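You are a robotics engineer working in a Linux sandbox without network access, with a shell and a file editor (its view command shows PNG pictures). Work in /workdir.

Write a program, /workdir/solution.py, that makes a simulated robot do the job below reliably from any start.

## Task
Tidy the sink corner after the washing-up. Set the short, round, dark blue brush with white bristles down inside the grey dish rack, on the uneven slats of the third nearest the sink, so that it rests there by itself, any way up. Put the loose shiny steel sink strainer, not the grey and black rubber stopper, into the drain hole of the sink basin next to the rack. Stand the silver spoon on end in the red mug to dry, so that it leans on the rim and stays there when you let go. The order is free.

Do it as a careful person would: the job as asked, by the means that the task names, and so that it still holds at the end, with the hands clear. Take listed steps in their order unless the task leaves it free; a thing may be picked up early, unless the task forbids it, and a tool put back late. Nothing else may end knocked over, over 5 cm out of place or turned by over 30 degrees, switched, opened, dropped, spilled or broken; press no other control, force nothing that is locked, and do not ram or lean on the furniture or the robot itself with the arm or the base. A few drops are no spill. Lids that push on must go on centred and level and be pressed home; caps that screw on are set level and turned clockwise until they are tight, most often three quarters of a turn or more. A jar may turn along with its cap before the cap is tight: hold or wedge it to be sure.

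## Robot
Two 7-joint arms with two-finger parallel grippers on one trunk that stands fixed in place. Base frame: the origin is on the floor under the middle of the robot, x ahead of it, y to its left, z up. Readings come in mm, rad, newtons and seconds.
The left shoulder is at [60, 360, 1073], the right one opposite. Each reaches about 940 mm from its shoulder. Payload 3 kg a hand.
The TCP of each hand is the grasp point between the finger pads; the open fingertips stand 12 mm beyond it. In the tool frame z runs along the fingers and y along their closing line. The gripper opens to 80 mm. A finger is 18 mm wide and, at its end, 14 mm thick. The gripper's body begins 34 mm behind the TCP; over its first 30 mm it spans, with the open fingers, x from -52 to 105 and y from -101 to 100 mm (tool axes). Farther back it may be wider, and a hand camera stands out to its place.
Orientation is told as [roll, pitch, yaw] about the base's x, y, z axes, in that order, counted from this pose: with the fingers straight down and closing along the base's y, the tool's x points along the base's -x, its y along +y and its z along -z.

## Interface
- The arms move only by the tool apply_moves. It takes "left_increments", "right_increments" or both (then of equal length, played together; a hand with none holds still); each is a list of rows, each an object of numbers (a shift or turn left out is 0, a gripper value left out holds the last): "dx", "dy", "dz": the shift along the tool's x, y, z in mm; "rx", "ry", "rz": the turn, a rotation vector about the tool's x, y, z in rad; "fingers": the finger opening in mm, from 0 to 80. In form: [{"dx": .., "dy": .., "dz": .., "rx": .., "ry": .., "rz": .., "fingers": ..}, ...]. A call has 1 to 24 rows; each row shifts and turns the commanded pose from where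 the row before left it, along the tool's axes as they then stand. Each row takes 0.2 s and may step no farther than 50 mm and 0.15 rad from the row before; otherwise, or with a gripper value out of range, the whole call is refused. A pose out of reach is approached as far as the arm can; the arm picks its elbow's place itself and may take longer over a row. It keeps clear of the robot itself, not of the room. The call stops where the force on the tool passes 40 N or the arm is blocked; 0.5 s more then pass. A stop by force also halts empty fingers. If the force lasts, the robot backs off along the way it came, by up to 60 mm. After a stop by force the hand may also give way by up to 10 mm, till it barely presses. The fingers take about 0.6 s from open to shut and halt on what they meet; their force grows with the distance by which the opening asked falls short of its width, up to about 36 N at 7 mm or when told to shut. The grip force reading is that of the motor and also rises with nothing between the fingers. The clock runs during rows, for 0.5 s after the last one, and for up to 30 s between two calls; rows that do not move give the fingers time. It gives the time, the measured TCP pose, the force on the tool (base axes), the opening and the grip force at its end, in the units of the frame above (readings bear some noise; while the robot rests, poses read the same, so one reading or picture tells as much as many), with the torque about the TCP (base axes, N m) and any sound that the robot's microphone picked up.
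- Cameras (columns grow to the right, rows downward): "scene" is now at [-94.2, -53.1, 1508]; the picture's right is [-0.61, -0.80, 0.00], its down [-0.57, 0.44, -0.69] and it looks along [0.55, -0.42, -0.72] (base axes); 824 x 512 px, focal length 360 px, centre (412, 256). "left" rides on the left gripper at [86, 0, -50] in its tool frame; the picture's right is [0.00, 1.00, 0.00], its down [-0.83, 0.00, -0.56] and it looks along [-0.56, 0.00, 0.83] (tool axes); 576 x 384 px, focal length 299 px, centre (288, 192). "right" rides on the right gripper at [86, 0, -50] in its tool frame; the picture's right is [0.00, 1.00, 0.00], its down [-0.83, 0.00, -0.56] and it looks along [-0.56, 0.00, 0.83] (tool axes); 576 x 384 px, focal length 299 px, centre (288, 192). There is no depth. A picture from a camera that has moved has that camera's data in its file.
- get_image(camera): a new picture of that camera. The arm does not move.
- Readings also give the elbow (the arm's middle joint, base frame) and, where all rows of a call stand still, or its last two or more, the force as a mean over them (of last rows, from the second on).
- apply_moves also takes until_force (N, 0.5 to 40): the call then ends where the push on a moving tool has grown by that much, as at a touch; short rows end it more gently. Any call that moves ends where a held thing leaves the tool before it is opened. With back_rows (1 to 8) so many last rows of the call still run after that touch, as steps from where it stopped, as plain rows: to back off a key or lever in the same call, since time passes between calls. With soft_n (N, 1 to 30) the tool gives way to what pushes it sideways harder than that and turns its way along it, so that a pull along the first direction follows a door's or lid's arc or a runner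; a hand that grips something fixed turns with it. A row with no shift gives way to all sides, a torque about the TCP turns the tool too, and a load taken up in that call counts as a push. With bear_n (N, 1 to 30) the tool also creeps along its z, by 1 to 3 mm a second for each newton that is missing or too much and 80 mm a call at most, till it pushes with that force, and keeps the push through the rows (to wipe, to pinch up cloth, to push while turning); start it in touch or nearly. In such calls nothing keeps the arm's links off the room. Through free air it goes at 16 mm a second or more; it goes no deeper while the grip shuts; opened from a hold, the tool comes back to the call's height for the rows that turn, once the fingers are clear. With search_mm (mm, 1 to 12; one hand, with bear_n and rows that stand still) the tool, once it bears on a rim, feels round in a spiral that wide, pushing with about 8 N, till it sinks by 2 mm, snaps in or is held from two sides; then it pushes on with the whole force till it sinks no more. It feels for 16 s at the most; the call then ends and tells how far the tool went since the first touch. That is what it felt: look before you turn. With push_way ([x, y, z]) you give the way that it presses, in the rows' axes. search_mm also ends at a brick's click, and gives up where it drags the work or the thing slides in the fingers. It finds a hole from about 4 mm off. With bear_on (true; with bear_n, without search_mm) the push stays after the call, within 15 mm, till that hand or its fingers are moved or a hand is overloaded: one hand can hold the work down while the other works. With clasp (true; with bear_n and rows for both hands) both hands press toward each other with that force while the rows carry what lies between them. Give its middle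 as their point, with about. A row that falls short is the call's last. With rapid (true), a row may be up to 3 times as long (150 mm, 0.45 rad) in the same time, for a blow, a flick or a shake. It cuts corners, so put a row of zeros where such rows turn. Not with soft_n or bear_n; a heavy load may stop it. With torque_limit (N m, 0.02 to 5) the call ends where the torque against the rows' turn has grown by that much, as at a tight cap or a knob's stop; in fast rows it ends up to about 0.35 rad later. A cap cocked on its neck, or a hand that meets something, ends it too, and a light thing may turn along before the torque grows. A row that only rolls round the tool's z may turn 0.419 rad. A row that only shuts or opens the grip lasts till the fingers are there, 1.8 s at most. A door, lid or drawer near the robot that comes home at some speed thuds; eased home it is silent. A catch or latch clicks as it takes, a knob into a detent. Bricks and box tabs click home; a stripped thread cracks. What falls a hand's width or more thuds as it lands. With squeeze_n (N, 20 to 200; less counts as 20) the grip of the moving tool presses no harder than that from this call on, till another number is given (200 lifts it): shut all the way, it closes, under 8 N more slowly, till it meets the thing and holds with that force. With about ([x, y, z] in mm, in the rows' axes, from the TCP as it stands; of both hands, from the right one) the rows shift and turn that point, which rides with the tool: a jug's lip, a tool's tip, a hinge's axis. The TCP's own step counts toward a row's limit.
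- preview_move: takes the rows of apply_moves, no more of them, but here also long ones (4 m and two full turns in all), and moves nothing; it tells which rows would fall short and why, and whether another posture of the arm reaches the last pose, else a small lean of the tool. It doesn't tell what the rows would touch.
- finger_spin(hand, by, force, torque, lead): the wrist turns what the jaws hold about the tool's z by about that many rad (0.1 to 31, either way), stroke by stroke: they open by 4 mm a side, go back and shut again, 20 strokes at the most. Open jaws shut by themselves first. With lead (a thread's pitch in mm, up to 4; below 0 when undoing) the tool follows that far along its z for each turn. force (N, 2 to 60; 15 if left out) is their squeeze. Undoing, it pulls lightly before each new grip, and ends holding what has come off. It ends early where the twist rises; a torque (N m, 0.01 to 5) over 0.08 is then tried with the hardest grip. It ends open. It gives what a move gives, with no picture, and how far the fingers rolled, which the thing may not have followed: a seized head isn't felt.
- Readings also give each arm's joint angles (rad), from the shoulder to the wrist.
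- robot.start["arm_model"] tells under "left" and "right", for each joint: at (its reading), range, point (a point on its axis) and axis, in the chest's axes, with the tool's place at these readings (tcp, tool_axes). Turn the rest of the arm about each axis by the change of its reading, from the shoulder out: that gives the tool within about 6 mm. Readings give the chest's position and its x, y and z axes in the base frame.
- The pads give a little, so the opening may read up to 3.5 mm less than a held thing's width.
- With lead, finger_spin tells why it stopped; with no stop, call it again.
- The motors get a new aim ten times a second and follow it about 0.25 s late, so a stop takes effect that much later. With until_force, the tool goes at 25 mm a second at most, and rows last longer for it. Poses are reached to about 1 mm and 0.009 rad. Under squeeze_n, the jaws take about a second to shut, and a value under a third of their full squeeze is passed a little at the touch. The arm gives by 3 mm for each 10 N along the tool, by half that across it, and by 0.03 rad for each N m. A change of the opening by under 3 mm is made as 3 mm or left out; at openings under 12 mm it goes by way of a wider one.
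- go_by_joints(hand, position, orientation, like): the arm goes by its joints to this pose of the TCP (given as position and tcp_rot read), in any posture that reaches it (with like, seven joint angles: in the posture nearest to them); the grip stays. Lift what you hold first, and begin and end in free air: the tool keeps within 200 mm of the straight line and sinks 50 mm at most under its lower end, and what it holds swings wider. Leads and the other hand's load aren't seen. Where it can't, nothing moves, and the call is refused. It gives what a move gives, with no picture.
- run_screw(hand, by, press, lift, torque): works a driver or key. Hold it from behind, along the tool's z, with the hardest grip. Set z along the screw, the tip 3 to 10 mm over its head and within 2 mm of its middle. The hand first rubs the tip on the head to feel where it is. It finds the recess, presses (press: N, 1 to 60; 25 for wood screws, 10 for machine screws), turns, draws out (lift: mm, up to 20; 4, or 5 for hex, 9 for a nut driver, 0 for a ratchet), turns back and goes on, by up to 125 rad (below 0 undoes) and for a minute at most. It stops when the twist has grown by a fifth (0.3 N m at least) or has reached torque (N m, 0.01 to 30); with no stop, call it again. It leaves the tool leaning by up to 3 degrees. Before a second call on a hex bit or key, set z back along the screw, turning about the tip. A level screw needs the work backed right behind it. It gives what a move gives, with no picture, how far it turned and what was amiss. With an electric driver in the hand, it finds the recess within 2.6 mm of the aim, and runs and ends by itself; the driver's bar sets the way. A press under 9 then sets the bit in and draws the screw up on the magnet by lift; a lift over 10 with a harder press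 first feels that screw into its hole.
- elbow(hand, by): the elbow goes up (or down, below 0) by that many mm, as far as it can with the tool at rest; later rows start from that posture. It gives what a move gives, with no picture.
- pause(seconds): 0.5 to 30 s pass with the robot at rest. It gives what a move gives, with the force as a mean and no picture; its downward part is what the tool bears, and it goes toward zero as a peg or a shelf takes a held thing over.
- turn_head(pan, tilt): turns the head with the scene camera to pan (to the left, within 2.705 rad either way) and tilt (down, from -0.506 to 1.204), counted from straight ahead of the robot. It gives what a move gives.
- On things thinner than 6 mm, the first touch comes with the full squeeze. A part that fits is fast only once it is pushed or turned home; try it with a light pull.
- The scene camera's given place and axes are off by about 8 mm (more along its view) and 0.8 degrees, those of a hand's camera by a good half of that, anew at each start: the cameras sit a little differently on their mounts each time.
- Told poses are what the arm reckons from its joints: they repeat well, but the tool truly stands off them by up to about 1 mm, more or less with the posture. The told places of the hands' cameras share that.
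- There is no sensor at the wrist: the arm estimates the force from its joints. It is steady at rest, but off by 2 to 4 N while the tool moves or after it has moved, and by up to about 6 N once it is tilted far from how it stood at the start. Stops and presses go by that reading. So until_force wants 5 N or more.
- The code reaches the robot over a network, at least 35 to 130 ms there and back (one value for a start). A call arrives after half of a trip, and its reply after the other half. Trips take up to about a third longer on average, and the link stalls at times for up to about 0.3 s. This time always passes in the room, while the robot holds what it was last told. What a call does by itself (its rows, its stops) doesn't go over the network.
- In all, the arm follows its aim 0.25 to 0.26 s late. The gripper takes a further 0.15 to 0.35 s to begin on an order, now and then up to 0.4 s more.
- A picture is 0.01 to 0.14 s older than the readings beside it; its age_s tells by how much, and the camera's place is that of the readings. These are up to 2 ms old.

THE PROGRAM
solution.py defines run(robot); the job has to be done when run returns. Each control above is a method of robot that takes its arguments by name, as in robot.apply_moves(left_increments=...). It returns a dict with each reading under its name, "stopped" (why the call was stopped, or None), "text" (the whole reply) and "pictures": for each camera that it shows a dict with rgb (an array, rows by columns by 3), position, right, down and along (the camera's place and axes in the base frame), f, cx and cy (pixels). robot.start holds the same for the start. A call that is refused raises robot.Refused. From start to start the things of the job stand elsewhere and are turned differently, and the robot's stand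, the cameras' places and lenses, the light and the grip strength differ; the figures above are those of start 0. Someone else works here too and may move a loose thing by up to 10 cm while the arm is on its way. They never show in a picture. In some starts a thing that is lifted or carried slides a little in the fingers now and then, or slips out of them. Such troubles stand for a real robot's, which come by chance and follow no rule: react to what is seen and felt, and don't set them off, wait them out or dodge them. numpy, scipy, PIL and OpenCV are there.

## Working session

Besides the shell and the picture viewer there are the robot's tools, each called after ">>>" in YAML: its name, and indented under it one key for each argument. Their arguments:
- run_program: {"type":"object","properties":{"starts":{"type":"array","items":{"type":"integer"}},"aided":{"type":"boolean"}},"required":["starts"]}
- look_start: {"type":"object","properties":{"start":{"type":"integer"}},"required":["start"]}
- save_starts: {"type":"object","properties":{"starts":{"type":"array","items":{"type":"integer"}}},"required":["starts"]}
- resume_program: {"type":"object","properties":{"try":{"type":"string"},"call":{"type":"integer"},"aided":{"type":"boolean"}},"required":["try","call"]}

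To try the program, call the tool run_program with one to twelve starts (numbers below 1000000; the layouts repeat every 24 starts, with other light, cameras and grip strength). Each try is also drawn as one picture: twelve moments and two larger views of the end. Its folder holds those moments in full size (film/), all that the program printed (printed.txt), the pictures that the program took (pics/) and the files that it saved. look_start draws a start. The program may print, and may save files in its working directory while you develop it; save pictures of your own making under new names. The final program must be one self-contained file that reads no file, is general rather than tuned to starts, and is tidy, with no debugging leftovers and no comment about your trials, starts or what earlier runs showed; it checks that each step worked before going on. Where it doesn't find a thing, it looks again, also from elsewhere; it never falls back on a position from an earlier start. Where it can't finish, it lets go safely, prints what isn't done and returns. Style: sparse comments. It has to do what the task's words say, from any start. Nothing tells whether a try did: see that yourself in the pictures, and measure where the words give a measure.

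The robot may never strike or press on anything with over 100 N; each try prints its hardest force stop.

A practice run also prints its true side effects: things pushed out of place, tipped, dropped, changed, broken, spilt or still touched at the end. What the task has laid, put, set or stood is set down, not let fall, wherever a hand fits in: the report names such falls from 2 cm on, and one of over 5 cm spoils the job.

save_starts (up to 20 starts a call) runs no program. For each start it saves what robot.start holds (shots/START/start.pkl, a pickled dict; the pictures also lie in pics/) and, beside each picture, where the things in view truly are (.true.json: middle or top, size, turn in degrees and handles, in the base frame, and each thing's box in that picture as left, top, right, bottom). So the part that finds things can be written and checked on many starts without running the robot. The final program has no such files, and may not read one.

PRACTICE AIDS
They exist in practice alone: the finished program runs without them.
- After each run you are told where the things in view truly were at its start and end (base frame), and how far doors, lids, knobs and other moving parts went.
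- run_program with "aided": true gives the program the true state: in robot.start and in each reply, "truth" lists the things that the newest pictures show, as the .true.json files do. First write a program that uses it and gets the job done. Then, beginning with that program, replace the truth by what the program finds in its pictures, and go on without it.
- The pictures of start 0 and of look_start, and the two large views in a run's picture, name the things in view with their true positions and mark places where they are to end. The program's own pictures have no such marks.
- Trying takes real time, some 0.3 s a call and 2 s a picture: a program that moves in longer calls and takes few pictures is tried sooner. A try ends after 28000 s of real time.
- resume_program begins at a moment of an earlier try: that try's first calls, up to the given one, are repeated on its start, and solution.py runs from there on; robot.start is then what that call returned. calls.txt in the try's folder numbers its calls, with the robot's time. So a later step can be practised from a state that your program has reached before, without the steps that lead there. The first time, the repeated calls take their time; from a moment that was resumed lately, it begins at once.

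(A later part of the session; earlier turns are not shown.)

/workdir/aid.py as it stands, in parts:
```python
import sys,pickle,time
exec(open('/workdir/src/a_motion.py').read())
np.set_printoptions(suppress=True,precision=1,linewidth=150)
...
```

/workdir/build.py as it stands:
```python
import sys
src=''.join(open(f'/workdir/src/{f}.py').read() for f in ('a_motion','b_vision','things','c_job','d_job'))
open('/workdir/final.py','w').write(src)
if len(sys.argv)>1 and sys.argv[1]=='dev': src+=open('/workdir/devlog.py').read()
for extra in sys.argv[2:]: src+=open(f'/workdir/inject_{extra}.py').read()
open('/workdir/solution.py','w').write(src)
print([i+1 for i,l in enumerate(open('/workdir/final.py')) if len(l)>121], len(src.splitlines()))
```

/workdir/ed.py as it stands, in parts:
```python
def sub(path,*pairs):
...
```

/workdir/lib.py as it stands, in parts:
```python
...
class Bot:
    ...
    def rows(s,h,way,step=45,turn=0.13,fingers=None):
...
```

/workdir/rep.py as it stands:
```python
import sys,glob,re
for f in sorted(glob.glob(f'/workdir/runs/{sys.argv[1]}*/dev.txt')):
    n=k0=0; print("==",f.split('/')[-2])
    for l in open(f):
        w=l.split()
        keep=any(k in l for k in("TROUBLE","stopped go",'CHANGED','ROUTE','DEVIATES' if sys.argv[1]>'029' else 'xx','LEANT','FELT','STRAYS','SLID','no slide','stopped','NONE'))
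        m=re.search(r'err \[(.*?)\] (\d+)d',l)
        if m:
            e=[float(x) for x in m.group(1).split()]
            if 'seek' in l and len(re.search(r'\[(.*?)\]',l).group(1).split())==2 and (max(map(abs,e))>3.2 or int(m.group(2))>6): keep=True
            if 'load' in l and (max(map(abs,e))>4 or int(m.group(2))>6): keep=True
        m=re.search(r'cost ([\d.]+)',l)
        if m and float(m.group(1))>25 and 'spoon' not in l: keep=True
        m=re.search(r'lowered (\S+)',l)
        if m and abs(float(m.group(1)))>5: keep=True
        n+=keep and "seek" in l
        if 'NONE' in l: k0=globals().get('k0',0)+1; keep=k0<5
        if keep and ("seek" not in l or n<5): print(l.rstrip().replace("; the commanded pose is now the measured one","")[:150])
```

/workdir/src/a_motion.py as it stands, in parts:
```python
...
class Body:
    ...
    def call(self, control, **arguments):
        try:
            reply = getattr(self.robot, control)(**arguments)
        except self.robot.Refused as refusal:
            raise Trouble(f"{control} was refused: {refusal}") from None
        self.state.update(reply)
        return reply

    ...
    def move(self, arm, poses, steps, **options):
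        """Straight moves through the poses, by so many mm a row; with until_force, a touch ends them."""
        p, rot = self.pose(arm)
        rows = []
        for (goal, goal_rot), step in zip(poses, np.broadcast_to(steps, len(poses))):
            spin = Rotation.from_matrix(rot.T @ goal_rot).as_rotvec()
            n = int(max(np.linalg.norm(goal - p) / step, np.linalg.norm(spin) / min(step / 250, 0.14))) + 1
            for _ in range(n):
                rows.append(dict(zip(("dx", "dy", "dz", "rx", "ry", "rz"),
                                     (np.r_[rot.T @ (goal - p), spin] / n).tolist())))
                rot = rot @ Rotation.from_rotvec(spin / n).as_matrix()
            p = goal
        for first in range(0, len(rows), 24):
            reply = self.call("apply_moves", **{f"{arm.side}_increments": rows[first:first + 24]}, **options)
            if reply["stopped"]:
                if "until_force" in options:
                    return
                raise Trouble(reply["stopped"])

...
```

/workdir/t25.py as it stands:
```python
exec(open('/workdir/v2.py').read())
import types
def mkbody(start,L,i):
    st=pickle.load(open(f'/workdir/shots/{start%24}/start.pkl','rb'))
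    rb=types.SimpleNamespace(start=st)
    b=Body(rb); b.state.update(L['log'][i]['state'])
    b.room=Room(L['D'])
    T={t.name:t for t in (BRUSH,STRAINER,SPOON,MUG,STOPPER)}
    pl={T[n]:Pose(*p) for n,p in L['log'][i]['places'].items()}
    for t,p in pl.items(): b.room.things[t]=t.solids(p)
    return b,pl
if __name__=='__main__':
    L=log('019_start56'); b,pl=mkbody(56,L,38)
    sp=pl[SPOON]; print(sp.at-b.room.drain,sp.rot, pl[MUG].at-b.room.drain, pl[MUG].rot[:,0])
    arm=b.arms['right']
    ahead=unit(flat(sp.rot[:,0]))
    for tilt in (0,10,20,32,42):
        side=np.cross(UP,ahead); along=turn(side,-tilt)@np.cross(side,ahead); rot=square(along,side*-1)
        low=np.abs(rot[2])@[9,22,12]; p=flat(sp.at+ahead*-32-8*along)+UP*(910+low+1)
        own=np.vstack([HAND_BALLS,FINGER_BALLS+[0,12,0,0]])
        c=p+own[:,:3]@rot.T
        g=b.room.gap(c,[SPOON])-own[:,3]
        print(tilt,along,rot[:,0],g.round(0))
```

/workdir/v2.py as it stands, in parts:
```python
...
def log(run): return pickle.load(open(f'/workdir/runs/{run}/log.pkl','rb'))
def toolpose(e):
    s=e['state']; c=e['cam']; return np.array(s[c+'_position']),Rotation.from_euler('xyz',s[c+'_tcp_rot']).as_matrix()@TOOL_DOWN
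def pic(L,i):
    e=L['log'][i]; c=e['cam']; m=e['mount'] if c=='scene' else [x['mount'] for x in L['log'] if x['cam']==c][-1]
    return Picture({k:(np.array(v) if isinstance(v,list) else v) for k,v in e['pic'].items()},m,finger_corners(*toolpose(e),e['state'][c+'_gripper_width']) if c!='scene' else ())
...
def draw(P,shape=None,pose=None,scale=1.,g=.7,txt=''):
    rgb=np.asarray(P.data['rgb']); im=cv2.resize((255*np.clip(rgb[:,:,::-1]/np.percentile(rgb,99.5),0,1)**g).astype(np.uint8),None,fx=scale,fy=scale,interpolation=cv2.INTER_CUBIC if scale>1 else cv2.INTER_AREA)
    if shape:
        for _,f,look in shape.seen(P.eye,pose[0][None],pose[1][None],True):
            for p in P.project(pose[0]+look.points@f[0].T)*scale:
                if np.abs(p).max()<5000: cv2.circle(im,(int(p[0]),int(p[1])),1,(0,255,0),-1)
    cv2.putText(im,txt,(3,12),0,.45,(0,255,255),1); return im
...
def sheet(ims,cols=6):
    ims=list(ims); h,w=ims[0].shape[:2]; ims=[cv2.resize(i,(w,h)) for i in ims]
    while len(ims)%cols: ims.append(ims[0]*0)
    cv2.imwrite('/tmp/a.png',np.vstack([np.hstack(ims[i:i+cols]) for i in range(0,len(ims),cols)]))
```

```bash
cd /workdir && cat > /tmp/e.py <<'E'
from ed import sub
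sub('src/a_motion.py',
('''        for first in range(0, len(rows), 24):
            reply = self.call("apply_moves", **{f"{arm.side}_increments": rows[first:first + 24]}, **options)
''','''        for part in np.array_split(rows, len(rows) // 24 + 1) if rows else ():
            reply = self.call("apply_moves", **{f"{arm.side}_increments": list(part)}, **options)
'''))
E
PYTHONPATH=/workdir python /tmp/e.py; python build.py dev; cat > unused.py <<'E'
import ast,re,collections
s=open('final.py').read(); t=ast.parse(s)
names=collections.Counter(re.findall(r'[A-Za-z_][A-Za-z_0-9]*',s))
for n in ast.walk(t):
    c=[]
    if isinstance(n,(ast.FunctionDef,ast.ClassDef)): c=[n.name]
    if isinstance(n,ast.alias): c=[n.asname or n.name]
    if isinstance(n,ast.Name) and isinstance(n.ctx,ast.Store): c=[n.id]
    if isinstance(n,ast.Attribute) and isinstance(n.ctx,ast.Store): c=[n.attr]
    for k in c:
        if names[k]<2: print('unused',k,n.lineno)
    if isinstance(n,ast.FunctionDef):
        loads={m.id for m in ast.walk(n) if isinstance(m,ast.Name) and isinstance(m.ctx,ast.Load)}
        for k in {a.arg for a in n.args.args}|{m.id for m in ast.walk(n) if isinstance(m,ast.Name) and isinstance(m.ctx,ast.Store)}:
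            if k not in loads and k not in('_','self'): print('local unused',n.name,k)
E
python unused.py
```

```text
[] 1835
local unused seen eye
local unused seen alike
```

>>> run_program:
  starts: [143,144,159,160,161,162,163,165]
  aided: true

```text
start 143: the program ran to its end; ended at 340 s after 204 calls; force stops 0; side effects: none; picture: runs/043_start143/film.png
truly, at the start (base frame, mm): palm brush middle [817.0, -151.0, 958.0], turned -6.0 degrees; dish rack top [669.0, 164.0, 941.0], turned -90.0 degrees; basket strainer middle [821.0, -245.0, 951.0], turned -89.0 degrees; basket drain hole top [559.0, -199.0, 728.0], turned -90.0 degrees; spoon middle [343.0, 261.0, 919.0], turned 178.0 degrees; mug middle [376.0, 94.0, 957.0], turned 168.0 degrees; dish rack middle [689.0, 265.0, 979.0], turned -90.0 degrees; rack cutlery cup middle [862.0, 142.0, 969.0], turned -90.0 degrees; brush soap button middle [822.0, -104.0, 957.0], slid to -0.0 (shut 0.0, open 6.0); tap lever middle [749.0, -471.0, 990.0], turned to -0.0 degrees (shut 0.0, open 42.0); disposer stopper middle [792.0, -26.0, 930.0], turned -90.0 degrees
truly, at the end (base frame, mm): palm brush middle [654.0, 151.0, 970.0], turned 15.0 degrees; dish rack top [669.0, 164.0, 941.0], turned -90.0 degrees; basket strainer middle [560.0, -199.0, 735.0], turned -120.0 degrees; basket drain hole top [559.0, -199.0, 728.0], turned -90.0 degrees; spoon middle [405.0, 65.0, 993.0], turned 117.0 degrees; tea towel middle [481.0, 575.0, 913.0], its own corners [[355.0, 665.0, 911.0], [353.0, 659.0, 913.0], [363.0, 660.0, 914.0], [364.0, 663.0, 916.0]], 26% lying open
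truly, parts that move: brush soap button slides from 0 (shut) to 6 (open) mm: -0 at the start, -0 to -0 on the way, -0 at the end; tap lever turns from 0 (shut) to 42 (open) degrees: -0 at the start, -0 to -0 on the way, -0 at the end; pull-down spray head slides from 0 (shut) to 75 (open) mm: -0 at the start, -0 to -0 on the way, -0 at the end; tap spout turns from -45 (shut) to 48 (open) degrees: -45.1 at the start, -45.1 to -45.1 on the way, -45.1 at the end; tap heat knob turns from 0 (shut) to 90 (open) degrees: -0 at the start, -0 to -0 on the way, -0 at the end; left sink cupboard door turns from 0 (shut) to 108 (open) degrees: 0 at the start, 0 to 0 on the way, 0 at the end; pan cupboard door turns from 0 (shut) to 108 (open) degrees: 0 at the start, 0 to 0 on the way, 0 at the end
Done.

start 144: the program ran to its end; ended at 371 s after 220 calls; force stops 0; side effects: none; picture: runs/043_start144/film.png
truly, at the start (base frame, mm): palm brush middle [817.0, -502.0, 958.0], turned -6.0 degrees; dish rack top [669.0, -186.0, 941.0], turned -90.0 degrees; basket strainer middle [821.0, -595.0, 951.0], turned -89.0 degrees; basket drain hole top [558.0, -549.0, 728.0], turned -90.0 degrees; spoon middle [381.0, -22.0, 919.0], turned -10.0 degrees; pull-down spray head middle [636.0, -569.0, 1147.0], slid to -0.0 (shut 0.0, open 75.0); dish rack middle [689.0, -86.0, 979.0], turned -90.0 degrees; mug middle [392.0, -168.0, 957.0], turned 80.0 degrees; tap spout middle [741.0, -671.0, 1252.0], turned to -45.1 degrees (shut -45.0, open 48.0); tea towel middle [481.0, 225.0, 913.0], its own corners [[355.0, 315.0, 911.0], [353.0, 309.0, 913.0], [363.0, 310.0, 914.0], [364.0, 313.0, 916.0]], 26% lying open; rack cutlery cup middle [862.0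, -208.0, 969.0], turned -90.0 degrees
truly, at the end (base frame, mm): palm brush middle [659.0, -183.0, 970.0], turned 0.0 degrees; dish rack top [669.0, -186.0, 941.0], turned -90.0 degrees; basket strainer middle [559.0, -549.0, 735.0], turned -38.0 degrees; basket drain hole top [558.0, -549.0, 728.0], turned -90.0 degrees; spoon middle [392.0, -159.0, 993.0], turned -91.0 degrees; pull-down spray head middle [636.0, -569.0, 1147.0], slid to -0.0 (shut 0.0, open 75.0)
truly, parts that move: pull-down spray head slides from 0 (shut) to 75 (open) mm: -0 at the start, -0 to -0 on the way, -0 at the end; tap spout turns from -45 (shut) to 48 (open) degrees: -45.1 at the start, -45.1 to -45.1 on the way, -45.1 at the end; brush soap button slides from 0 (shut) to 6 (open) mm: -0 at the start, -0 to -0 on the way, -0 at the end; tap lever turns from 0 (shut) to 42 (open) degrees: -0 at the start, -0 to -0 on the way, -0 at the end; tap heat knob turns from 0 (shut) to 90 (open) degrees: -0 at the start, -0 to -0 on the way, -0 at the end; left sink cupboard door turns from 0 (shut) to 108 (open) degrees: 0 at the start, 0 to 0 on the way, 0 at the end; pan cupboard door turns from 0 (shut) to 108 (open) degrees: 0 at the start, 0 to 0 on the way, 0 at the end
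spoon: the spoon is not where it was
Done.

start 159: the program ran to its end; ended at 338 s after 203 calls; force stops 0; side effects: none; picture: runs/043_start159/film.png
truly, at the start (base frame, mm): palm brush middle [767.0, -501.0, 958.0], turned -6.0 degrees; dish rack top [619.0, -186.0, 941.0], turned -90.0 degrees; basket strainer middle [771.0, -595.0, 951.0], turned -89.0 degrees; basket drain hole top [509.0, -549.0, 728.0], turned -90.0 degrees; spoon middle [336.0, 30.0, 919.0], turned 159.0 degrees; pull-down spray head middle [586.0, -569.0, 1147.0], slid to -0.0 (shut 0.0, open 75.0); dish rack middle [639.0, -85.0, 979.0], turned -90.0 degrees; tap spout middle [691.0, -671.0, 1252.0], turned to -45.1 degrees (shut -45.0, open 48.0); mug middle [260.0, -110.0, 957.0], turned 170.0 degrees; brush soap button middle [772.0, -454.0, 957.0], slid to -0.0 (shut 0.0, open 6.0); tea towel middle [431.0, 225.0, 913.0], its own corners [[305.0, 315.0, 911.0], [303.0, 309.0, 913.0], [313.0, 310.0, 914.0], [314.0, 313.0, 916.0]], 26% lying open; disposer stopper middle [742.0, -376.0, 930.0], turned -90.0 degrees; rack cutlery cup middle [812.0, -208.0, 969.0], turned -90.0 degrees
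truly, at the end (base frame, mm): palm brush middle [604.0, -178.0, 971.0], turned -1.0 degrees; dish rack top [619.0, -186.0, 941.0], turned -90.0 degrees; basket strainer middle [508.0, -549.0, 734.0], turned -60.0 degrees; basket drain hole top [509.0, -549.0, 728.0], turned -90.0 degrees; spoon middle [273.0, -87.0, 992.0], turned -81.0 degrees; pull-down spray head middle [586.0, -569.0, 1147.0], slid to -0.0 (shut 0.0, open 75.0); tap spout middle [691.0, -671.0, 1252.0], turned to -45.1 degrees (shut -45.0, open 48.0)
truly, parts that move: pull-down spray head slides from 0 (shut) to 75 (open) mm: -0 at the start, -0 to -0 on the way, -0 at the end; tap spout turns from -45 (shut) to 48 (open) degrees: -45.1 at the start, -45.1 to -45.1 on the way, -45.1 at the end; brush soap button slides from 0 (shut) to 6 (open) mm: -0 at the start, -0 to -0 on the way, -0 at the end; tap lever turns from 0 (shut) to 42 (open) degrees: -0 at the start, -0 to -0 on the way, -0 at the end; tap heat knob turns from 0 (shut) to 90 (open) degrees: -0 at the start, -0 to -0 on the way, -0 at the end; spray button slides from 0 (shut) to 2 (open) mm: -0 at the start, -0 to -0 on the way, -0 at the end; left sink cupboard door turns from 0 (shut) to 108 (open) degrees: 0 at the start, 0 to 0 on the way, 0 at the end; pan cupboard door turns from 0 (shut) to 108 (open) degrees: 0 at the start, 0 to 0 on the way, 0 at the end
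Done.

start 160: the program ran to its end; ended at 361 s after 206 calls; force stops 0; side effects: none; picture: runs/043_start160/film.png
truly, at the start (base frame, mm): palm brush middle [767.0, -301.0, 958.0], turned -6.0 degrees; dish rack top [619.0, 14.0, 941.0], turned -90.0 degrees; basket strainer middle [771.0, -395.0, 951.0], turned -89.0 degrees; basket drain hole top [509.0, -349.0, 728.0], turned -90.0 degrees; spoon middle [345.0, 154.0, 919.0], turned 71.0 degrees; pull-down spray head middle [586.0, -369.0, 1147.0], slid to -0.0 (shut 0.0, open 75.0); dish rack middle [639.0, 115.0, 979.0], turned -90.0 degrees; tap spout middle [691.0, -471.0, 1252.0], turned to -45.1 degrees (shut -45.0, open 48.0); rack cutlery cup middle [812.0, -8.0, 969.0], turned -90.0 degrees; mug middle [299.0, -26.0, 957.0], turned 130.0 degrees; disposer stopper middle [742.0, -176.0, 930.0], turned -90.0 degrees; brush soap button middle [772.0, -254.0, 957.0], slid to -0.0 (shut 0.0, open 6.0); tap lever middle [699.0, -621.0, 990.0], turned to -0.0 degrees (shut 0.0, open 42.0)
truly, at the end (base frame, mm): palm brush middle [620.0, 9.0, 971.0], turned 1.0 degrees; dish rack top [619.0, 14.0, 941.0], turned -90.0 degrees; basket strainer middle [510.0, -349.0, 735.0], turned -38.0 degrees; basket drain hole top [509.0, -349.0, 728.0], turned -90.0 degrees; spoon middle [308.0, -67.0, 993.0], turned 90.0 degrees; tea towel middle [431.0, 425.0, 913.0], its own corners [[305.0, 515.0, 911.0], [303.0, 509.0, 913.0], [313.0, 510.0, 914.0], [314.0, 513.0, 916.0]], 26% lying open; pull-down spray head middle [586.0, -369.0, 1147.0], slid to -0.0 (shut 0.0, open 75.0); tap spout middle [691.0, -471.0, 1252.0], turned to -45.1 degrees (shut -45.0, open 48.0)
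truly, parts that move: pull-down spray head slides from 0 (shut) to 75 (open) mm: -0 at the start, -0 to -0 on the way, -0 at the end; tap spout turns from -45 (shut) to 48 (open) degrees: -45.1 at the start, -45.1 to -45.1 on the way, -45.1 at the end; brush soap button slides from 0 (shut) to 6 (open) mm: -0 at the start, -0 to -0 on the way, -0 at the end; tap lever turns from 0 (shut) to 42 (open) degrees: -0 at the start, -0 to -0 on the way, -0 at the end; tap heat knob turns from 0 (shut) to 90 (open) degrees: -0 at the start, -0 to -0 on the way, -0 at the end; left sink cupboard door turns from 0 (shut) to 108 (open) degrees: 0 at the start, 0 to 0 on the way, 0 at the end; pan cupboard door turns from 0 (shut) to 108 (open) degrees: 0 at the start, 0 to 0 on the way, 0 at the end
Done.

start 161: the program ran to its end; ended at 400 s after 227 calls; force stops 0; side effects: none; picture: runs/043_start161/film.png
truly, at the start (base frame, mm): palm brush middle [867.0, -301.0, 958.0], turned -6.0 degrees; dish rack top [719.0, 14.0, 941.0], turned -90.0 degrees; basket strainer middle [871.0, -395.0, 951.0], turned -89.0 degrees; basket drain hole top [609.0, -349.0, 728.0], turned -90.0 degrees; spoon middle [452.0, 177.0, 919.0], turned -110.0 degrees; pull-down spray head middle [686.0, -369.0, 1147.0], slid to -0.0 (shut 0.0, open 75.0); mug middle [397.0, -17.0, 957.0], turned 93.0 degrees; dish rack middle [739.0, 115.0, 979.0], turned -90.0 degrees; brush soap button middle [872.0, -254.0, 957.0], slid to -0.0 (shut 0.0, open 6.0); tea towel middle [531.0, 425.0, 913.0], its own corners [[405.0, 515.0, 911.0], [403.0, 509.0, 913.0], [413.0, 510.0, 914.0], [414.0, 513.0, 916.0]], 26% lying open; disposer stopper middle [842.0, -176.0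, 930.0], turned -90.0 degrees; tap lever middle [799.0, -621.0, 990.0], turned to -0.0 degrees (shut 0.0, open 42.0)
truly, at the end (base frame, mm): palm brush middle [693.0, 12.0, 971.0], turned 2.0 degrees; dish rack top [719.0, 14.0, 941.0], turned -90.0 degrees; basket strainer middle [609.0, -349.0, 735.0], turned -17.0 degrees; basket drain hole top [609.0, -349.0, 728.0], turned -90.0 degrees; spoon middle [401.0, -62.0, 992.0], turned 100.0 degrees; tea towel middle [531.0, 425.0, 913.0], its own corners [[405.0, 515.0, 911.0], [403.0, 509.0, 913.0], [413.0, 510.0, 914.0], [414.0, 513.0, 916.0]], 26% lying open
truly, parts that move: pull-down spray head slides from 0 (shut) to 75 (open) mm: -0 at the start, -0 to -0 on the way, -0 at the end; brush soap button slides from 0 (shut) to 6 (open) mm: -0 at the start, -0 to -0 on the way, -0 at the end; tap lever turns from 0 (shut) to 42 (open) degrees: -0 at the start, -0 to -0 on the way, -0 at the end; tap spout turns from -45 (shut) to 48 (open) degrees: -45.1 at the start, -45.1 to -45.1 on the way, -45.1 at the end; tap heat knob turns from 0 (shut) to 90 (open) degrees: -0 at the start, -0 to -0 on the way, -0 at the end; left sink cupboard door turns from 0 (shut) to 108 (open) degrees: 0 at the start, 0 to 0 on the way, 0 at the end; pan cupboard door turns from 0 (shut) to 108 (open) degrees: 0 at the start, 0 to 0 on the way, 0 at the end
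Done.

start 162: the program ran to its end; ended at 343 s after 200 calls; force stops 0; side effects: none; picture: runs/043_start162/film.png
truly, at the start (base frame, mm): palm brush middle [917.0, -351.0, 958.0], turned -6.0 degrees; dish rack top [769.0, -36.0, 941.0], turned -90.0 degrees; basket strainer middle [921.0, -445.0, 951.0], turned -89.0 degrees; basket drain hole top [659.0, -399.0, 728.0], turned -90.0 degrees; spoon middle [481.0, 79.0, 919.0], turned 60.0 degrees; pull-down spray head middle [736.0, -419.0, 1147.0], slid to -0.0 (shut 0.0, open 75.0); mug middle [461.0, -107.0, 957.0], turned 35.0 degrees; dish rack middle [789.0, 65.0, 979.0], turned -90.0 degrees; tap spout middle [841.0, -521.0, 1252.0], turned to -45.1 degrees (shut -45.0, open 48.0); tea towel middle [581.0, 375.0, 913.0], its own corners [[455.0, 465.0, 911.0], [453.0, 459.0, 913.0], [463.0, 460.0, 914.0], [464.0, 463.0, 916.0]], 26% lying open
truly, at the end (base frame, mm): palm brush middle [758.0, -39.0, 971.0], turned 6.0 degrees; dish rack top [769.0, -36.0, 941.0], turned -90.0 degrees; basket strainer middle [658.0, -398.0, 735.0], turned -7.0 degrees; basket drain hole top [659.0, -399.0, 728.0], turned -90.0 degrees; spoon middle [470.0, -128.0, 993.0], turned 160.0 degrees
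truly, parts that move: pull-down spray head slides from 0 (shut) to 75 (open) mm: -0 at the start, -0 to -0 on the way, -0 at the end; tap spout turns from -45 (shut) to 48 (open) degrees: -45.1 at the start, -45.1 to -45.1 on the way, -45.1 at the end; brush soap button slides from 0 (shut) to 6 (open) mm: -0 at the start, -0 to -0 on the way, -0 at the end; tap lever turns from 0 (shut) to 42 (open) degrees: -0 at the start, -0 to -0 on the way, -0 at the end; tap heat knob turns from 0 (shut) to 90 (open) degrees: -0 at the start, -0 to -0 on the way, -0 at the end; spray button slides from 0 (shut) to 2 (open) mm: -0 at the start, -0 to -0 on the way, -0 at the end; left sink cupboard door turns from 0 (shut) to 108 (open) degrees: 0 at the start, 0 to 0 on the way, 0 at the end; pan cupboard door turns from 0 (shut) to 108 (open) degrees: 0 at the start, 0 to 0 on the way, 0 at the end
Done.

start 163: the program ran to its end; ended at 515 s after 289 calls; force stops 1, the hardest at 40 N; side effects: none; picture: runs/043_start163/film.png
truly, at the start (base frame, mm): palm brush middle [767.0, -502.0, 958.0], turned -6.0 degrees; dish rack top [619.0, -186.0, 941.0], turned -90.0 degrees; basket strainer middle [771.0, -595.0, 951.0], turned -89.0 degrees; basket drain hole top [508.0, -549.0, 728.0], turned -90.0 degrees; spoon middle [313.0, -4.0, 919.0], turned 72.0 degrees; pull-down spray head middle [586.0, -569.0, 1147.0], slid to -0.0 (shut 0.0, open 75.0); dish rack middle [639.0, -86.0, 979.0], turned -90.0 degrees; mug middle [315.0, -207.0, 957.0], turned -172.0 degrees; tap spout middle [691.0, -671.0, 1252.0], turned to -45.1 degrees (shut -45.0, open 48.0); rack cutlery cup middle [812.0, -208.0, 969.0], turned -90.0 degrees; disposer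 stopper middle [742.0, -376.0, 930.0], turned -90.0 degrees; tea towel middle [431.0, 225.0, 913.0], its own corners [[305.0, 315.0, 911.0], [303.0, 309.0, 913.0], [313.0, 310.0, 914.0], [314.0, 313.0, 916.0]], 26% lying open
truly, at the end (base frame, mm): palm brush middle [604.0, -189.0, 971.0], turned 0.0 degrees; dish rack top [619.0, -186.0, 941.0], turned -90.0 degrees; basket strainer middle [509.0, -549.0, 735.0], turned -131.0 degrees; basket drain hole top [508.0, -549.0, 728.0], turned -90.0 degrees; spoon middle [352.0, -223.0, 992.0], turned 134.0 degrees; pull-down spray head middle [586.0, -569.0, 1147.0], slid to -0.0 (shut 0.0, open 75.0); tap spout middle [691.0, -671.0, 1252.0], turned to -45.1 degrees (shut -45.0, open 48.0)
truly, parts that move: pull-down spray head slides from 0 (shut) to 75 (open) mm: -0 at the start, -0 to -0 on the way, -0 at the end; tap spout turns from -45 (shut) to 48 (open) degrees: -45.1 at the start, -45.1 to -45.1 on the way, -45.1 at the end; brush soap button slides from 0 (shut) to 6 (open) mm: -0 at the start, -0 to -0 on the way, -0 at the end; tap lever turns from 0 (shut) to 42 (open) degrees: -0 at the start, -0 to -0 on the way, -0 at the end; tap heat knob turns from 0 (shut) to 90 (open) degrees: -0 at the start, -0 to -0 on the way, -0 at the end; left sink cupboard door turns from 0 (shut) to 108 (open) degrees: 0 at the start, 0 to 0 on the way, 0 at the end; pan cupboard door turns from 0 (shut) to 108 (open) degrees: 0 at the start, 0 to 0 on the way, 0 at the end
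strainer: the strainer has slipped out of the fingers
spoon: stopped (left hand): the held thing left the tool; the commanded pose is now the measured one
spoon: the spoon has slipped out of the fingers
spoon: stopped in row 3 (right hand): the force on the tool passed its limit at 40 N (the readings are from after the stop); the commanded pose is now the measured one
Done.

start 165: the program ran to its end; ended at 471 s after 284 calls; force stops 0; side effects: none; picture: runs/043_start165/film.png
truly, at the start (base frame, mm): palm brush middle [767.0, -301.0, 958.0], turned -6.0 degrees; dish rack top [619.0, 14.0, 941.0], turned -90.0 degrees; basket strainer middle [771.0, -395.0, 951.0], turned -89.0 degrees; basket drain hole top [509.0, -349.0, 728.0], turned -90.0 degrees; spoon middle [320.0, 119.0, 919.0], turned 134.0 degrees; pull-down spray head middle [586.0, -369.0, 1147.0], slid to -0.0 (shut 0.0, open 75.0); dish rack middle [639.0, 115.0, 979.0], turned -90.0 degrees; tap spout middle [691.0, -471.0, 1252.0], turned to -45.1 degrees (shut -45.0, open 48.0); mug middle [320.0, -48.0, 957.0], turned -90.0 degrees; rack cutlery cup middle [812.0, -8.0, 969.0], turned -90.0 degrees; tap lever middle [699.0, -621.0, 990.0], turned to -0.0 degrees (shut 0.0, open 42.0); disposer stopper middle [742.0, -176.0, 930.0], turned -90.0 degrees
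truly, at the end (base frame, mm): palm brush middle [605.0, 11.0, 971.0], turned 0.0 degrees; dish rack top [619.0, 14.0, 941.0], turned -90.0 degrees; basket strainer middle [509.0, -348.0, 735.0], turned -16.0 degrees; basket drain hole top [509.0, -349.0, 728.0], turned -90.0 degrees; spoon middle [347.0, -26.0, 992.0], turned -173.0 degrees; tea towel middle [431.0, 425.0, 913.0], its own corners [[305.0, 515.0, 911.0], [303.0, 509.0, 913.0], [313.0, 510.0, 914.0], [314.0, 513.0, 916.0]], 26% lying open; pull-down spray head middle [586.0, -369.0, 1147.0], slid to -0.0 (shut 0.0, open 75.0); tap spout middle [691.0, -471.0, 1252.0], turned to -45.1 degrees (shut -45.0, open 48.0)
truly, parts that move: pull-down spray head slides from 0 (shut) to 75 (open) mm: -0 at the start, -0 to -0 on the way, -0 at the end; tap spout turns from -45 (shut) to 48 (open) degrees: -45.1 at the start, -45.1 to -45.1 on the way, -45.1 at the end; tap lever turns from 0 (shut) to 42 (open) degrees: -0 at the start, -0 to -0 on the way, -0 at the end; brush soap button slides from 0 (shut) to 6 (open) mm: -0 at the start, -0 to -0 on the way, -0 at the end; tap heat knob turns from 0 (shut) to 90 (open) degrees: -0 at the start, -0 to -0 on the way, -0 at the end; left sink cupboard door turns from 0 (shut) to 108 (open) degrees: 0 at the start, 0 to 0 on the way, 0 at the end; pan cupboard door turns from 0 (shut) to 108 (open) degrees: 0 at the start, 0 to 0 on the way, 0 at the end
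spoon: the spoon is not where it was
spoon: the spoon has twisted between the fingers
Done.
```

```bash
cd /workdir; cut -c1-200 runs/043_start163/dev.txt | awk '$1>=270' | grep -v "spoon_grasp\|spoon_set_down"; grep -h "move {'until" runs/043*/dev.txt | cut -c1-150
```

```text
273   move {'until_force': 6} [ 0.4 -0.3  3.2] [1.2, -0.1, 2.9] stopped in row 19 (left hand):
278   load 41  [27.4 -0.  25.6] w 9.7 err [ 0.5  0.2 -0.4] 3d
284 stopped go_by_joints stopped (left hand): the held thing left the tool; the commanded pose is now the measured one
285 TROUBLE check_grip the spoon has slipped out of the fingers w 23.9
295 seek mug [42, 43] [-176.  345.  955.] tilt 0.0 0.34 err [-0.9  0.2 -2.1] 122d 0.4s
295 seek spoon [42, 43] [-126.  452.  919.] tilt 8.0 0.47 err [-0.9  0.4 -0.2] 3d 2.6s
310 seek mug [44, 45] [-177.  344.  957.] tilt 0.0 0.51 err [-1.8 -0.3  0.2] 2d 0.5s
316   head 46 [14.   2.4 -0.3] 0.78
316   spoon_slide r [-33.5  85.5 -27.7   1.5   2.7   0.1] gap 14.8 cost 1.6
316   spoon_slide l [-20.   83.6 -31.2   1.3 -17.2   0.4] gap 11.2 cost 1.6
335   confirm 47 0.43 1.1
337   confirm 48 0.49 1.4
343 stopped apply_moves stopped in row 3 (right hand): the force on the tool passed its limit at 40 N (the readings are from after the stop); the commanded pose is now the me
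343 TROUBLE move stopped in row 3 (right hand): the force on the tool passed its limit at 40 N (the readings are from after the stop); the commanded pose is now the measured one w 10.1
354 seek mug [49, 50] [-176.  343.  957.] tilt 0.0 0.59 err [-0.7 -1.3 -0.4] 2d 0.5s
354 seek spoon [49, 50] [-106.  515.  919.] tilt 1.0 0.62 err [0.5 0.1 0.2] 3d 3.3s
367 seek mug [49, 50, 51, 52] [-176.  343.  957.] tilt 0.0 0.74 err [-0.8 -1.4 -0.4] 2d 0.7s
367 seek spoon [49, 50, 51, 52] [-108.  514.  919.] tilt 5.0 0.57 err [-1.3 -0.8  0.5] 3d 5.8s
376 seek mug [53, 54] [-177.  344.  958.] tilt 0.0 0.53 err [-1.8 -0.6  0.6] 2d 0.7s
382   head 55 [14.1  2.7 -0.6] 0.79
382   spoon_slide r [ -26.    28.7  -29.7    0.2 -180.    30.7] gap 9.7 cost 5.4
382   spoon_slide l [-12.8  21.4 -35.8  -0.4  22.1 -14.5] gap 9.6 cost 2.2
402   confirm 56 0.47 1.5
404   confirm 57 0.45 1.1
409   move {'until_force': 6} [ 0.8 -0.2  6.5] [0.2, -0.2, 3.5] stopped in row 22 (left hand):
413   move {'bear_n': 6} [ 0.8 -0.7  0. ] [3.5, -0.8, 6.2] None
416   SLID inf [-157.7  539.8  919.4] err [-6.2  2.7  0.4] 7d
423 seek mug [58, 59] [-176.  345.  957.] tilt 0.0 0.61 err [-0.7 -0.1 -0.4] 2d 0.4s
423 seek spoon [58, 59] [-152.  538.  918.] tilt 2.0 0.55 err [-0.2  1.4 -0.5] 2d 3.5s
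436 seek mug [60, 61] [-176.  344.  957.] tilt 0.0 0.53 err [-1.3 -0.2  0. ] 2d 0.6s
442   head 62 [13.5  2.3 -0.1] 0.79
459   confirm 63 0.52 0.5
461   confirm 64 0.54 0.7
466   move {'until_force': 6} [ 0.  -0.7  3.3] [-0.2, 0.3, 3.9] stopped in row 19 (left hand):
472   load 65  [28.5 -0.  26.5] w 9.4 err [0.5 0.4 1. ] 0d
472   ROUTE [10.6 43.1] 11.0 2.1s
480   load 66  [28.5 -0.  26.5] w 9.4 err [-1.1  1.  -0.2] 2d
480   head 67 [ 0.7 -0.1 -0.5] 0.81
483   load 68  [28.5 -0.  26.5] w 9.4 err [-1.8  1.  -0.2] 2d
483   head 69 [ 0.4 -0.8 -1.4] 0.58
490   lowered -0.1 w 9.4
508 seek mug [70, 71] [-176.  344.  958.] tilt 0.0 0.51 err [-1.3 -0.2  0.6] 2d 0.4s
508 seek spoon [70, 71] [-158.  326.  992.] tilt 54.0 0.49 err [-1.3  0.1  0.5] 1d 3.2s
515 end
86   move {'until_force': 6} [-0.9  0.3  3.9] [-1.7, 0.2, 2.9] stopped in row 16 (right hand)
108   move {'until_force': 6} [-0.3 -0.3 10.4] [-0.1, 0.4, 1.5] stopped in row 13 (right hand)
166   move {'until_force': 6} [ 0.9  1.2 10.2] [-1.5, -0.3, 2.6] stopped in row 9 (right hand):
218   move {'until_force': 6} [ 1.1 -0.7  9.1] [1.0, -1.0, -0.3] stopped in row 10 (right hand)
294   move {'until_force': 6} [ 0.6 -0.2  3. ] [-1.6, -1.3, 0.4] stopped in row 19 (left hand):
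84   move {'until_force': 6} [-2.4  0.8  5.2] [-1.6, -2.6, 0.7] stopped in row 15 (right hand)
104   move {'until_force': 6} [ 0.4  0.  10.5] [0.5, -1.7, -3.3] stopped in row 12 (right hand)
162   move {'until_force': 6} [ 0.2 -0.7 11. ] [0.3, -4.1, -1.2] stopped in row 9 (right hand):
212   move {'until_force': 6} [ 0.5 -0.7 10.2] [-2.9, -1.8, -1.2] stopped in row 9 (right hand):
326   move {'until_force': 6} [0.2 0.6 3.4] [-0.7, -3.6, -1.3] stopped in row 19 (right hand)
351   move {'until_force': 6} [ 0.3 -0.2  2.5] [0.1, -4.7, -0.4] stopped in row 13 (right hand)
79   move {'until_force': 6} [-2.1 -0.6  5.2] [-1.2, -0.9, 0.3] stopped in row 16 (right hand)
100   move {'until_force': 6} [-0.1  0.9 10.2] [1.0, 1.3, -1.1] stopped in row 12 (right hand)
164   move {'until_force': 6} [-0.4 -0.8 10.4] [0.0, 1.5, 1.5] stopped in row 8 (right hand):
216   move {'until_force': 6} [-0.  -0.3  8.7] [-0.7, 0.7, 0.7] stopped in row 10 (right hand)
288   move {'until_force': 6} [ 0.1 -0.3  3.5] [-0.6, -0.2, 0.9] stopped in row 19 (right hand)
112   move {'until_force': 6} [ 1.  -0.9 10.3] [0.6, 0.4, 1.8] stopped in row 12 (right hand)
174   move {'until_force': 6} [-0.5 -0.9 11. ] [1.3, 0.2, 1.0] stopped in row 9 (right hand):
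228   move {'until_force': 6} [ 0.6 -0.6  9.8] [-0.9, 0.6, 0.8] stopped in row 9 (right hand):
311   move {'until_force': 6} [ 0.7 -0.3  3.3] [1.7, 1.3, -2.5] stopped in row 19 (left hand):
81   move {'until_force': 6} [-0.9 -0.1  4.1] [-1.5, -0.9, 0.6] stopped in row 16 (right hand)
101   move {'until_force': 6} [-0.3  0.3 10.8] [-0.7, -0.7, 1.1] stopped in row 12 (right hand)
161   move {'until_force': 6} [ 0.1 -1.1 10.3] [2.1, -1.7, 2.4] stopped in row 9 (right hand):
211   move {'until_force': 6} [ 0.4  0.3 10. ] [-0.5, 0.3, 1.7] stopped in row 10 (right hand)
298   move {'until_force': 6} [-0.  -0.3 10.6] [1.6, 1.8, 2.1] stopped in row 20 (left hand):
344   move {'until_force': 6} [0.2 0.3 3.2] [2.7, 2.0, -0.6] stopped in row 19 (left hand):
78   move {'until_force': 6} [-1.3  0.1  4. ] [0.2, 0.7, 2.8] stopped in row 16 (right hand)
101   move {'until_force': 6} [ 0.5 -0.2  9. ] [1.1, -1.3, 3.0] stopped in row 11 (right hand)
163   move {'until_force': 6} [ 0.3 -1.1 21.8] [1.7, -0.5, 1.7] stopped in row 4 (right hand):
210   move {'until_force': 6} [-0.6  0.2  9.2] [0.4, -1.1, 2.4] stopped in row 10 (right hand)
285   move {'until_force': 6} [-0.5  0.   3. ] [2.1, 1.6, -0.5] stopped in row 19 (left hand):
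83   move {'until_force': 6} [-0.8  0.5  3.3] [1.5, -1.2, 0.9] stopped in row 16 (right hand)
104   move {'until_force': 6} [-0.2 -0.6 10. ] [0.3, 0.2, 1.2] stopped in row 12 (right hand)
196   move {'until_force': 6} [ 0.7 -0.1 10. ] [-0.6, 2.7, 1.5] stopped in row 9 (right hand):
273   move {'until_force': 6} [ 0.4 -0.3  3.2] [1.2, -0.1, 2.9] stopped in row 19 (left hand):
409   move {'until_force': 6} [ 0.8 -0.2  6.5] [0.2, -0.2, 3.5] stopped in row 22 (left hand):
466   move {'until_force': 6} [ 0.  -0.7  3.3] [-0.2, 0.3, 3.9] stopped in row 19 (left hand):
81   move {'until_force': 6} [-2.   1.7  2.8] [-0.4, 1.7, 1.9] stopped in row 16 (right hand)
101   move {'until_force': 6} [0.7 0.2 9.6] [0.7, 0.6, -0.2] stopped in row 12 (right hand)
160   move {'until_force': 6} [-0.  -0.8 11. ] [2.0, -1.6, 1.3] stopped in row 8 (right hand):
212   move {'until_force': 6} [-0.4 -0.2 11.4] [1.6, 0.0, 0.6] stopped in row 8 (right hand):
338   move {'until_force': 6} [ 0.6 -0.9  3.7] [-2.8, -2.5, 1.0] stopped in row 19 (left hand):
373   move {'until_force': 6} [ 0.3 -0.1 18.5] [-3.4, -0.3, 0.5] stopped in row 14 (left hand):
419   move {'until_force': 6} [-0.1 -0.6  3.3] [-0.2, -1.6, 0.5] stopped in row 19 (left hand):
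```

```bash
cd /workdir && for f in runs/043*/dev.txt; do grep "seek spoon" $f | tail -2 | cut -c1-130; done; python rep.py 043 | head -50
```

```text
258 seek spoon [37, 38] [-217.  460.  918.] tilt 1.0 0.6 err [-1.2  0.1 -0.7] 3d 2.4s
332 seek spoon [49, 50] [-155.  265.  989.] tilt 132.0 0.47 err [-1.2  1.8 -4. ] 6d 3.4s
287 seek spoon [41, 42, 43, 44] [-200.  478.  919.] tilt 17.0 0.45 err [0.9 0.1 0.4] 2d 6.2s
364 seek spoon [55, 56] [-167.  388.  989.] tilt 133.0 0.58 err [-0.4 -1.4 -3.7] 7d 2.4s
250 seek spoon [34, 35] [-174.  579.  919.] tilt 1.0 0.72 err [-1.4  0.5 -0.1] 2d 2.7s
332 seek spoon [46, 47] [-238.  465.  992.] tilt 51.0 0.51 err [-2.2  3.2  0.4] 4d 3.2s
262 seek spoon [34, 35] [-163.  504.  919.] tilt 2.0 0.54 err [1.3 0.8 0.1] 3d 2.0s
351 seek spoon [49, 50] [-201.  285.  992.] tilt 131.0 0.5 err [ 0.6  2.1 -0.5] 5d 3.1s
309 seek spoon [44, 45] [-188.  527.  919.] tilt 2.0 0.65 err [ 0.5 -1.3 -0.1] 2d 2.2s
393 seek spoon [60, 61] [-209.  288.  991.] tilt 54.0 0.51 err [-0.7  0.9 -1.3] 1d 2.4s
241 seek spoon [34, 35] [-177.  478.  919.] tilt 1.0 0.5 err [-0.6  0.4 -0.1] 3d 2.3s
333 seek spoon [53, 54] [-187.  273.  992.] tilt 55.0 0.5 err [ 1.2  2.4 -1. ] 2d 3.1s
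423 seek spoon [58, 59] [-152.  538.  918.] tilt 2.0 0.55 err [-0.2  1.4 -0.5] 2d 3.5s
508 seek spoon [70, 71] [-158.  326.  992.] tilt 54.0 0.49 err [-1.3  0.1  0.5] 1d 3.2s
384 seek spoon [58, 59] [-188.  537.  919.] tilt 14.0 0.56 err [-0.1 -1.3 -0.2] 0d 3.0s
463 seek spoon [72, 73] [-164.  323.  991.] tilt 54.0 0.49 err [-1.7  0.3 -1.2] 1d 2.8s
== 043_start143
86   move {'until_force': 6} [-0.9  0.3  3.9] [-1.7, 0.2, 2.9] stopped in row 16 (right hand)
108   move {'until_force': 6} [-0.3 -0.3 10.4] [-0.1, 0.4, 1.5] stopped in row 13 (right hand)
166   move {'until_force': 6} [ 0.9  1.2 10.2] [-1.5, -0.3, 2.6] stopped in row 9 (right hand):
218   move {'until_force': 6} [ 1.1 -0.7  9.1] [1.0, -1.0, -0.3] stopped in row 10 (right hand)
294   move {'until_force': 6} [ 0.6 -0.2  3. ] [-1.6, -1.3, 0.4] stopped in row 19 (left hand):
332 seek spoon [49, 50] [-155.  265.  989.] tilt 132.0 0.47 err [-1.2  1.8 -4. ] 6d 3.4s
== 043_start144
84   move {'until_force': 6} [-2.4  0.8  5.2] [-1.6, -2.6, 0.7] stopped in row 15 (right hand)
104   move {'until_force': 6} [ 0.4  0.  10.5] [0.5, -1.7, -3.3] stopped in row 12 (right hand)
162   move {'until_force': 6} [ 0.2 -0.7 11. ] [0.3, -4.1, -1.2] stopped in row 9 (right hand):
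212   move {'until_force': 6} [ 0.5 -0.7 10.2] [-2.9, -1.8, -1.2] stopped in row 9 (right hand):
273 TROUBLE confirm the spoon is not where it was w 23.7
326   move {'until_force': 6} [0.2 0.6 3.4] [-0.7, -3.6, -1.3] stopped in row 19 (right hand)
330   ROUTE [ 0.8 42.4] 1.0 2.0s
351   move {'until_force': 6} [ 0.3 -0.2  2.5] [0.1, -4.7, -0.4] stopped in row 13 (right hand)
364 seek spoon [55, 56] [-167.  388.  989.] tilt 133.0 0.58 err [-0.4 -1.4 -3.7] 7d 2.4s
== 043_start159
79   move {'until_force': 6} [-2.1 -0.6  5.2] [-1.2, -0.9, 0.3] stopped in row 16 (right hand)
100   move {'until_force': 6} [-0.1  0.9 10.2] [1.0, 1.3, -1.1] stopped in row 12 (right hand)
164   move {'until_force': 6} [-0.4 -0.8 10.4] [0.0, 1.5, 1.5] stopped in row 8 (right hand):
216   move {'until_force': 6} [-0.  -0.3  8.7] [-0.7, 0.7, 0.7] stopped in row 10 (right hand)
265   spoon_grasp r NONE
265   spoon_grasp l NONE
288   move {'until_force': 6} [ 0.1 -0.3  3.5] [-0.6, -0.2, 0.9] stopped in row 19 (right hand)
293   ROUTE [13.9 42.8] 14.0 1.5s
== 043_start160
93   STRAYS False [ 0.2 -0.5 -3.3] 0.2 [0.17, 0.48, -0.02, 1.77, -0.66, 0.66, -0.72]
112   move {'until_force': 6} [ 1.  -0.9 10.3] [0.6, 0.4, 1.8] stopped in row 12 (right hand)
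174   move {'until_force': 6} [-0.5 -0.9 11. ] [1.3, 0.2, 1.0] stopped in row 9 (right hand):
228   move {'until_force': 6} [ 0.6 -0.6  9.8] [-0.9, 0.6, 0.8] stopped in row 9 (right hand):
311   move {'until_force': 6} [ 0.7 -0.3  3.3] [1.7, 1.3, -2.5] stopped in row 19 (left hand):
== 043_start161
38   ROUTE [ 13.1 187.6] 13.0 0.4s
81   move {'until_force': 6} [-0.9 -0.1  4.1] [-1.5, -0.9, 0.6] stopped in row 16 (right hand)
101   move {'until_force': 6} [-0.3  0.3 10.8] [-0.7, -0.7, 1.1] stopped in row 12 (right hand)
161   move {'until_force': 6} [ 0.1 -1.1 10.3] [2.1, -1.7, 2.4] stopped in row 9 (right hand):
211   move {'until_force': 6} [ 0.4  0.3 10. ] [-0.5, 0.3, 1.7] stopped in row 10 (right hand)
298   move {'until_force': 6} [-0.  -0.3 10.6] [1.6, 1.8, 2.1] stopped in row 20 (left hand):
303   SLID 44.0 [-187.5  528.3  918. ] err [ 0.9 -0.4 -1. ] 3d
309 seek mug [44, 45] [-240.  432.  958.] tilt 0.0 0.03 err [-28.2 119.2   0.8] 39d 0.5s
344   move {'until_force': 6} [0.2 0.3 3.2] [2.7, 2.0, -0.6] stopped in row 19 (left hand):
359   load 52 CHANGED [29.1  0.9 22.8] w 9.6 err [-0.2  4.3  0.2] 5d
364   load 54 CHANGED [27.6  1.9 25.2] w 9.6 err [ 1.1  1.  -1.1] 1d
== 043_start162
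78   move {'until_force': 6} [-1.3  0.1  4. ] [0.2, 0.7, 2.8] stopped in row 16 (right hand)
101   move {'until_force': 6} [ 0.5 -0.2  9. ] [1.1, -1.3, 3.0] stopped in row 11 (right hand)
121   strainer_grasp r [-70.8  60.5   0.3  -0.1] gap 9.3 cost 36.3
163   move {'until_force': 6} [ 0.3 -1.1 21.8] [1.7, -0.5, 1.7] stopped in row 4 (right hand):
163   lowered 11.8 w 14.3
```

```bash
cd /workdir && awk '$2>=330 && $2<=348' runs/043_start163/calls.txt; cat > /tmp/x.py <<'E'
exec(open('t25.py').read().split("if __name__")[0])
L=log('043_start163'); ims=[]
for i in (42,43,47,48,49,50):
    e=L['log'][i]; P=pic(L,i); ims.append(draw(P,txt=f"{i} t={e['state']['t']:.0f}"))
    print(i,e['cam'],(toolpose(e)[0]-L['D']),toolpose(e)[1][:,2].round(2).tolist(),e['state'][e['cam']+'_gripper_width'],e['state'][e['cam']+'_wrist_force'],np.array(e['known']['spoon']['centre'])-L['D'],e['known']['spoon']['yaw'],np.round(e['state'][e['cam']+'_joint angles'],2).tolist())
sheet(ims,2)
E
python /tmp/x.py
```

```text
193 332.0 s apply_moves
194 333.9 s go_by_joints
195 335.3 s go_by_joints
196 335.3 s get_image
197 337.0 s apply_moves
198 337.1 s get_image
199 342.4 s apply_moves
200 343.4 s apply_moves
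201 345.0 s apply_moves
202 346.9 s apply_moves
42 left [-167.9  463.  1060.5] [0.33, 0.38, -0.86] 79.9 [0.6, -0.1, 1.0] [-125.5  452.1  919. ] 102.0 [1.13, 0.08, 0.04, 2.01, -0.49, 1.33, -0.87]
43 left [-218.6  439.1 1033.6] [0.73, 0.15, -0.67] 79.9 [0.0, -1.0, 2.3] [-125.5  452.1  919. ] 102.0 [1.18, 0.0, 0.17, 2.26, -0.97, 1.11, -1.86]
47 right [-138.7  513.2 1040.2] [-0.0, -0.01, -1.0] 0.0 [-0.1, 1.6, 1.0] [-125.5  452.1  919. ] 102.0 [0.33, -0.29, 0.47, 2.44, 0.15, 0.98, 0.64]
48 right [-137.7  513.8  981.1] [0.0, 0.01, -1.0] 0.0 [1.2, 2.5, 1.6] [-125.5  452.1  919. ] 102.0 [0.32, -0.19, 0.49, 2.51, 0.13, 0.79, 0.66]
49 right [-101.4  424.8 1060.1] [-0.38, 0.35, -0.85] 79.7 [-0.8, 2.2, 0.7] [-106.5  515.1  919. ] 102.0 [0.18, -0.25, 0.2, 2.37, 0.56, 1.32, 0.82]
50 right [-114.1  501.9 1057.7] [-0.21, -0.07, -0.98] 79.7 [1.0, 2.1, 1.5] [-106.5  515.1  919. ] 102.0 [0.28, -0.15, 0.42, 2.23, 0.15, 1.26, 1.8]
```

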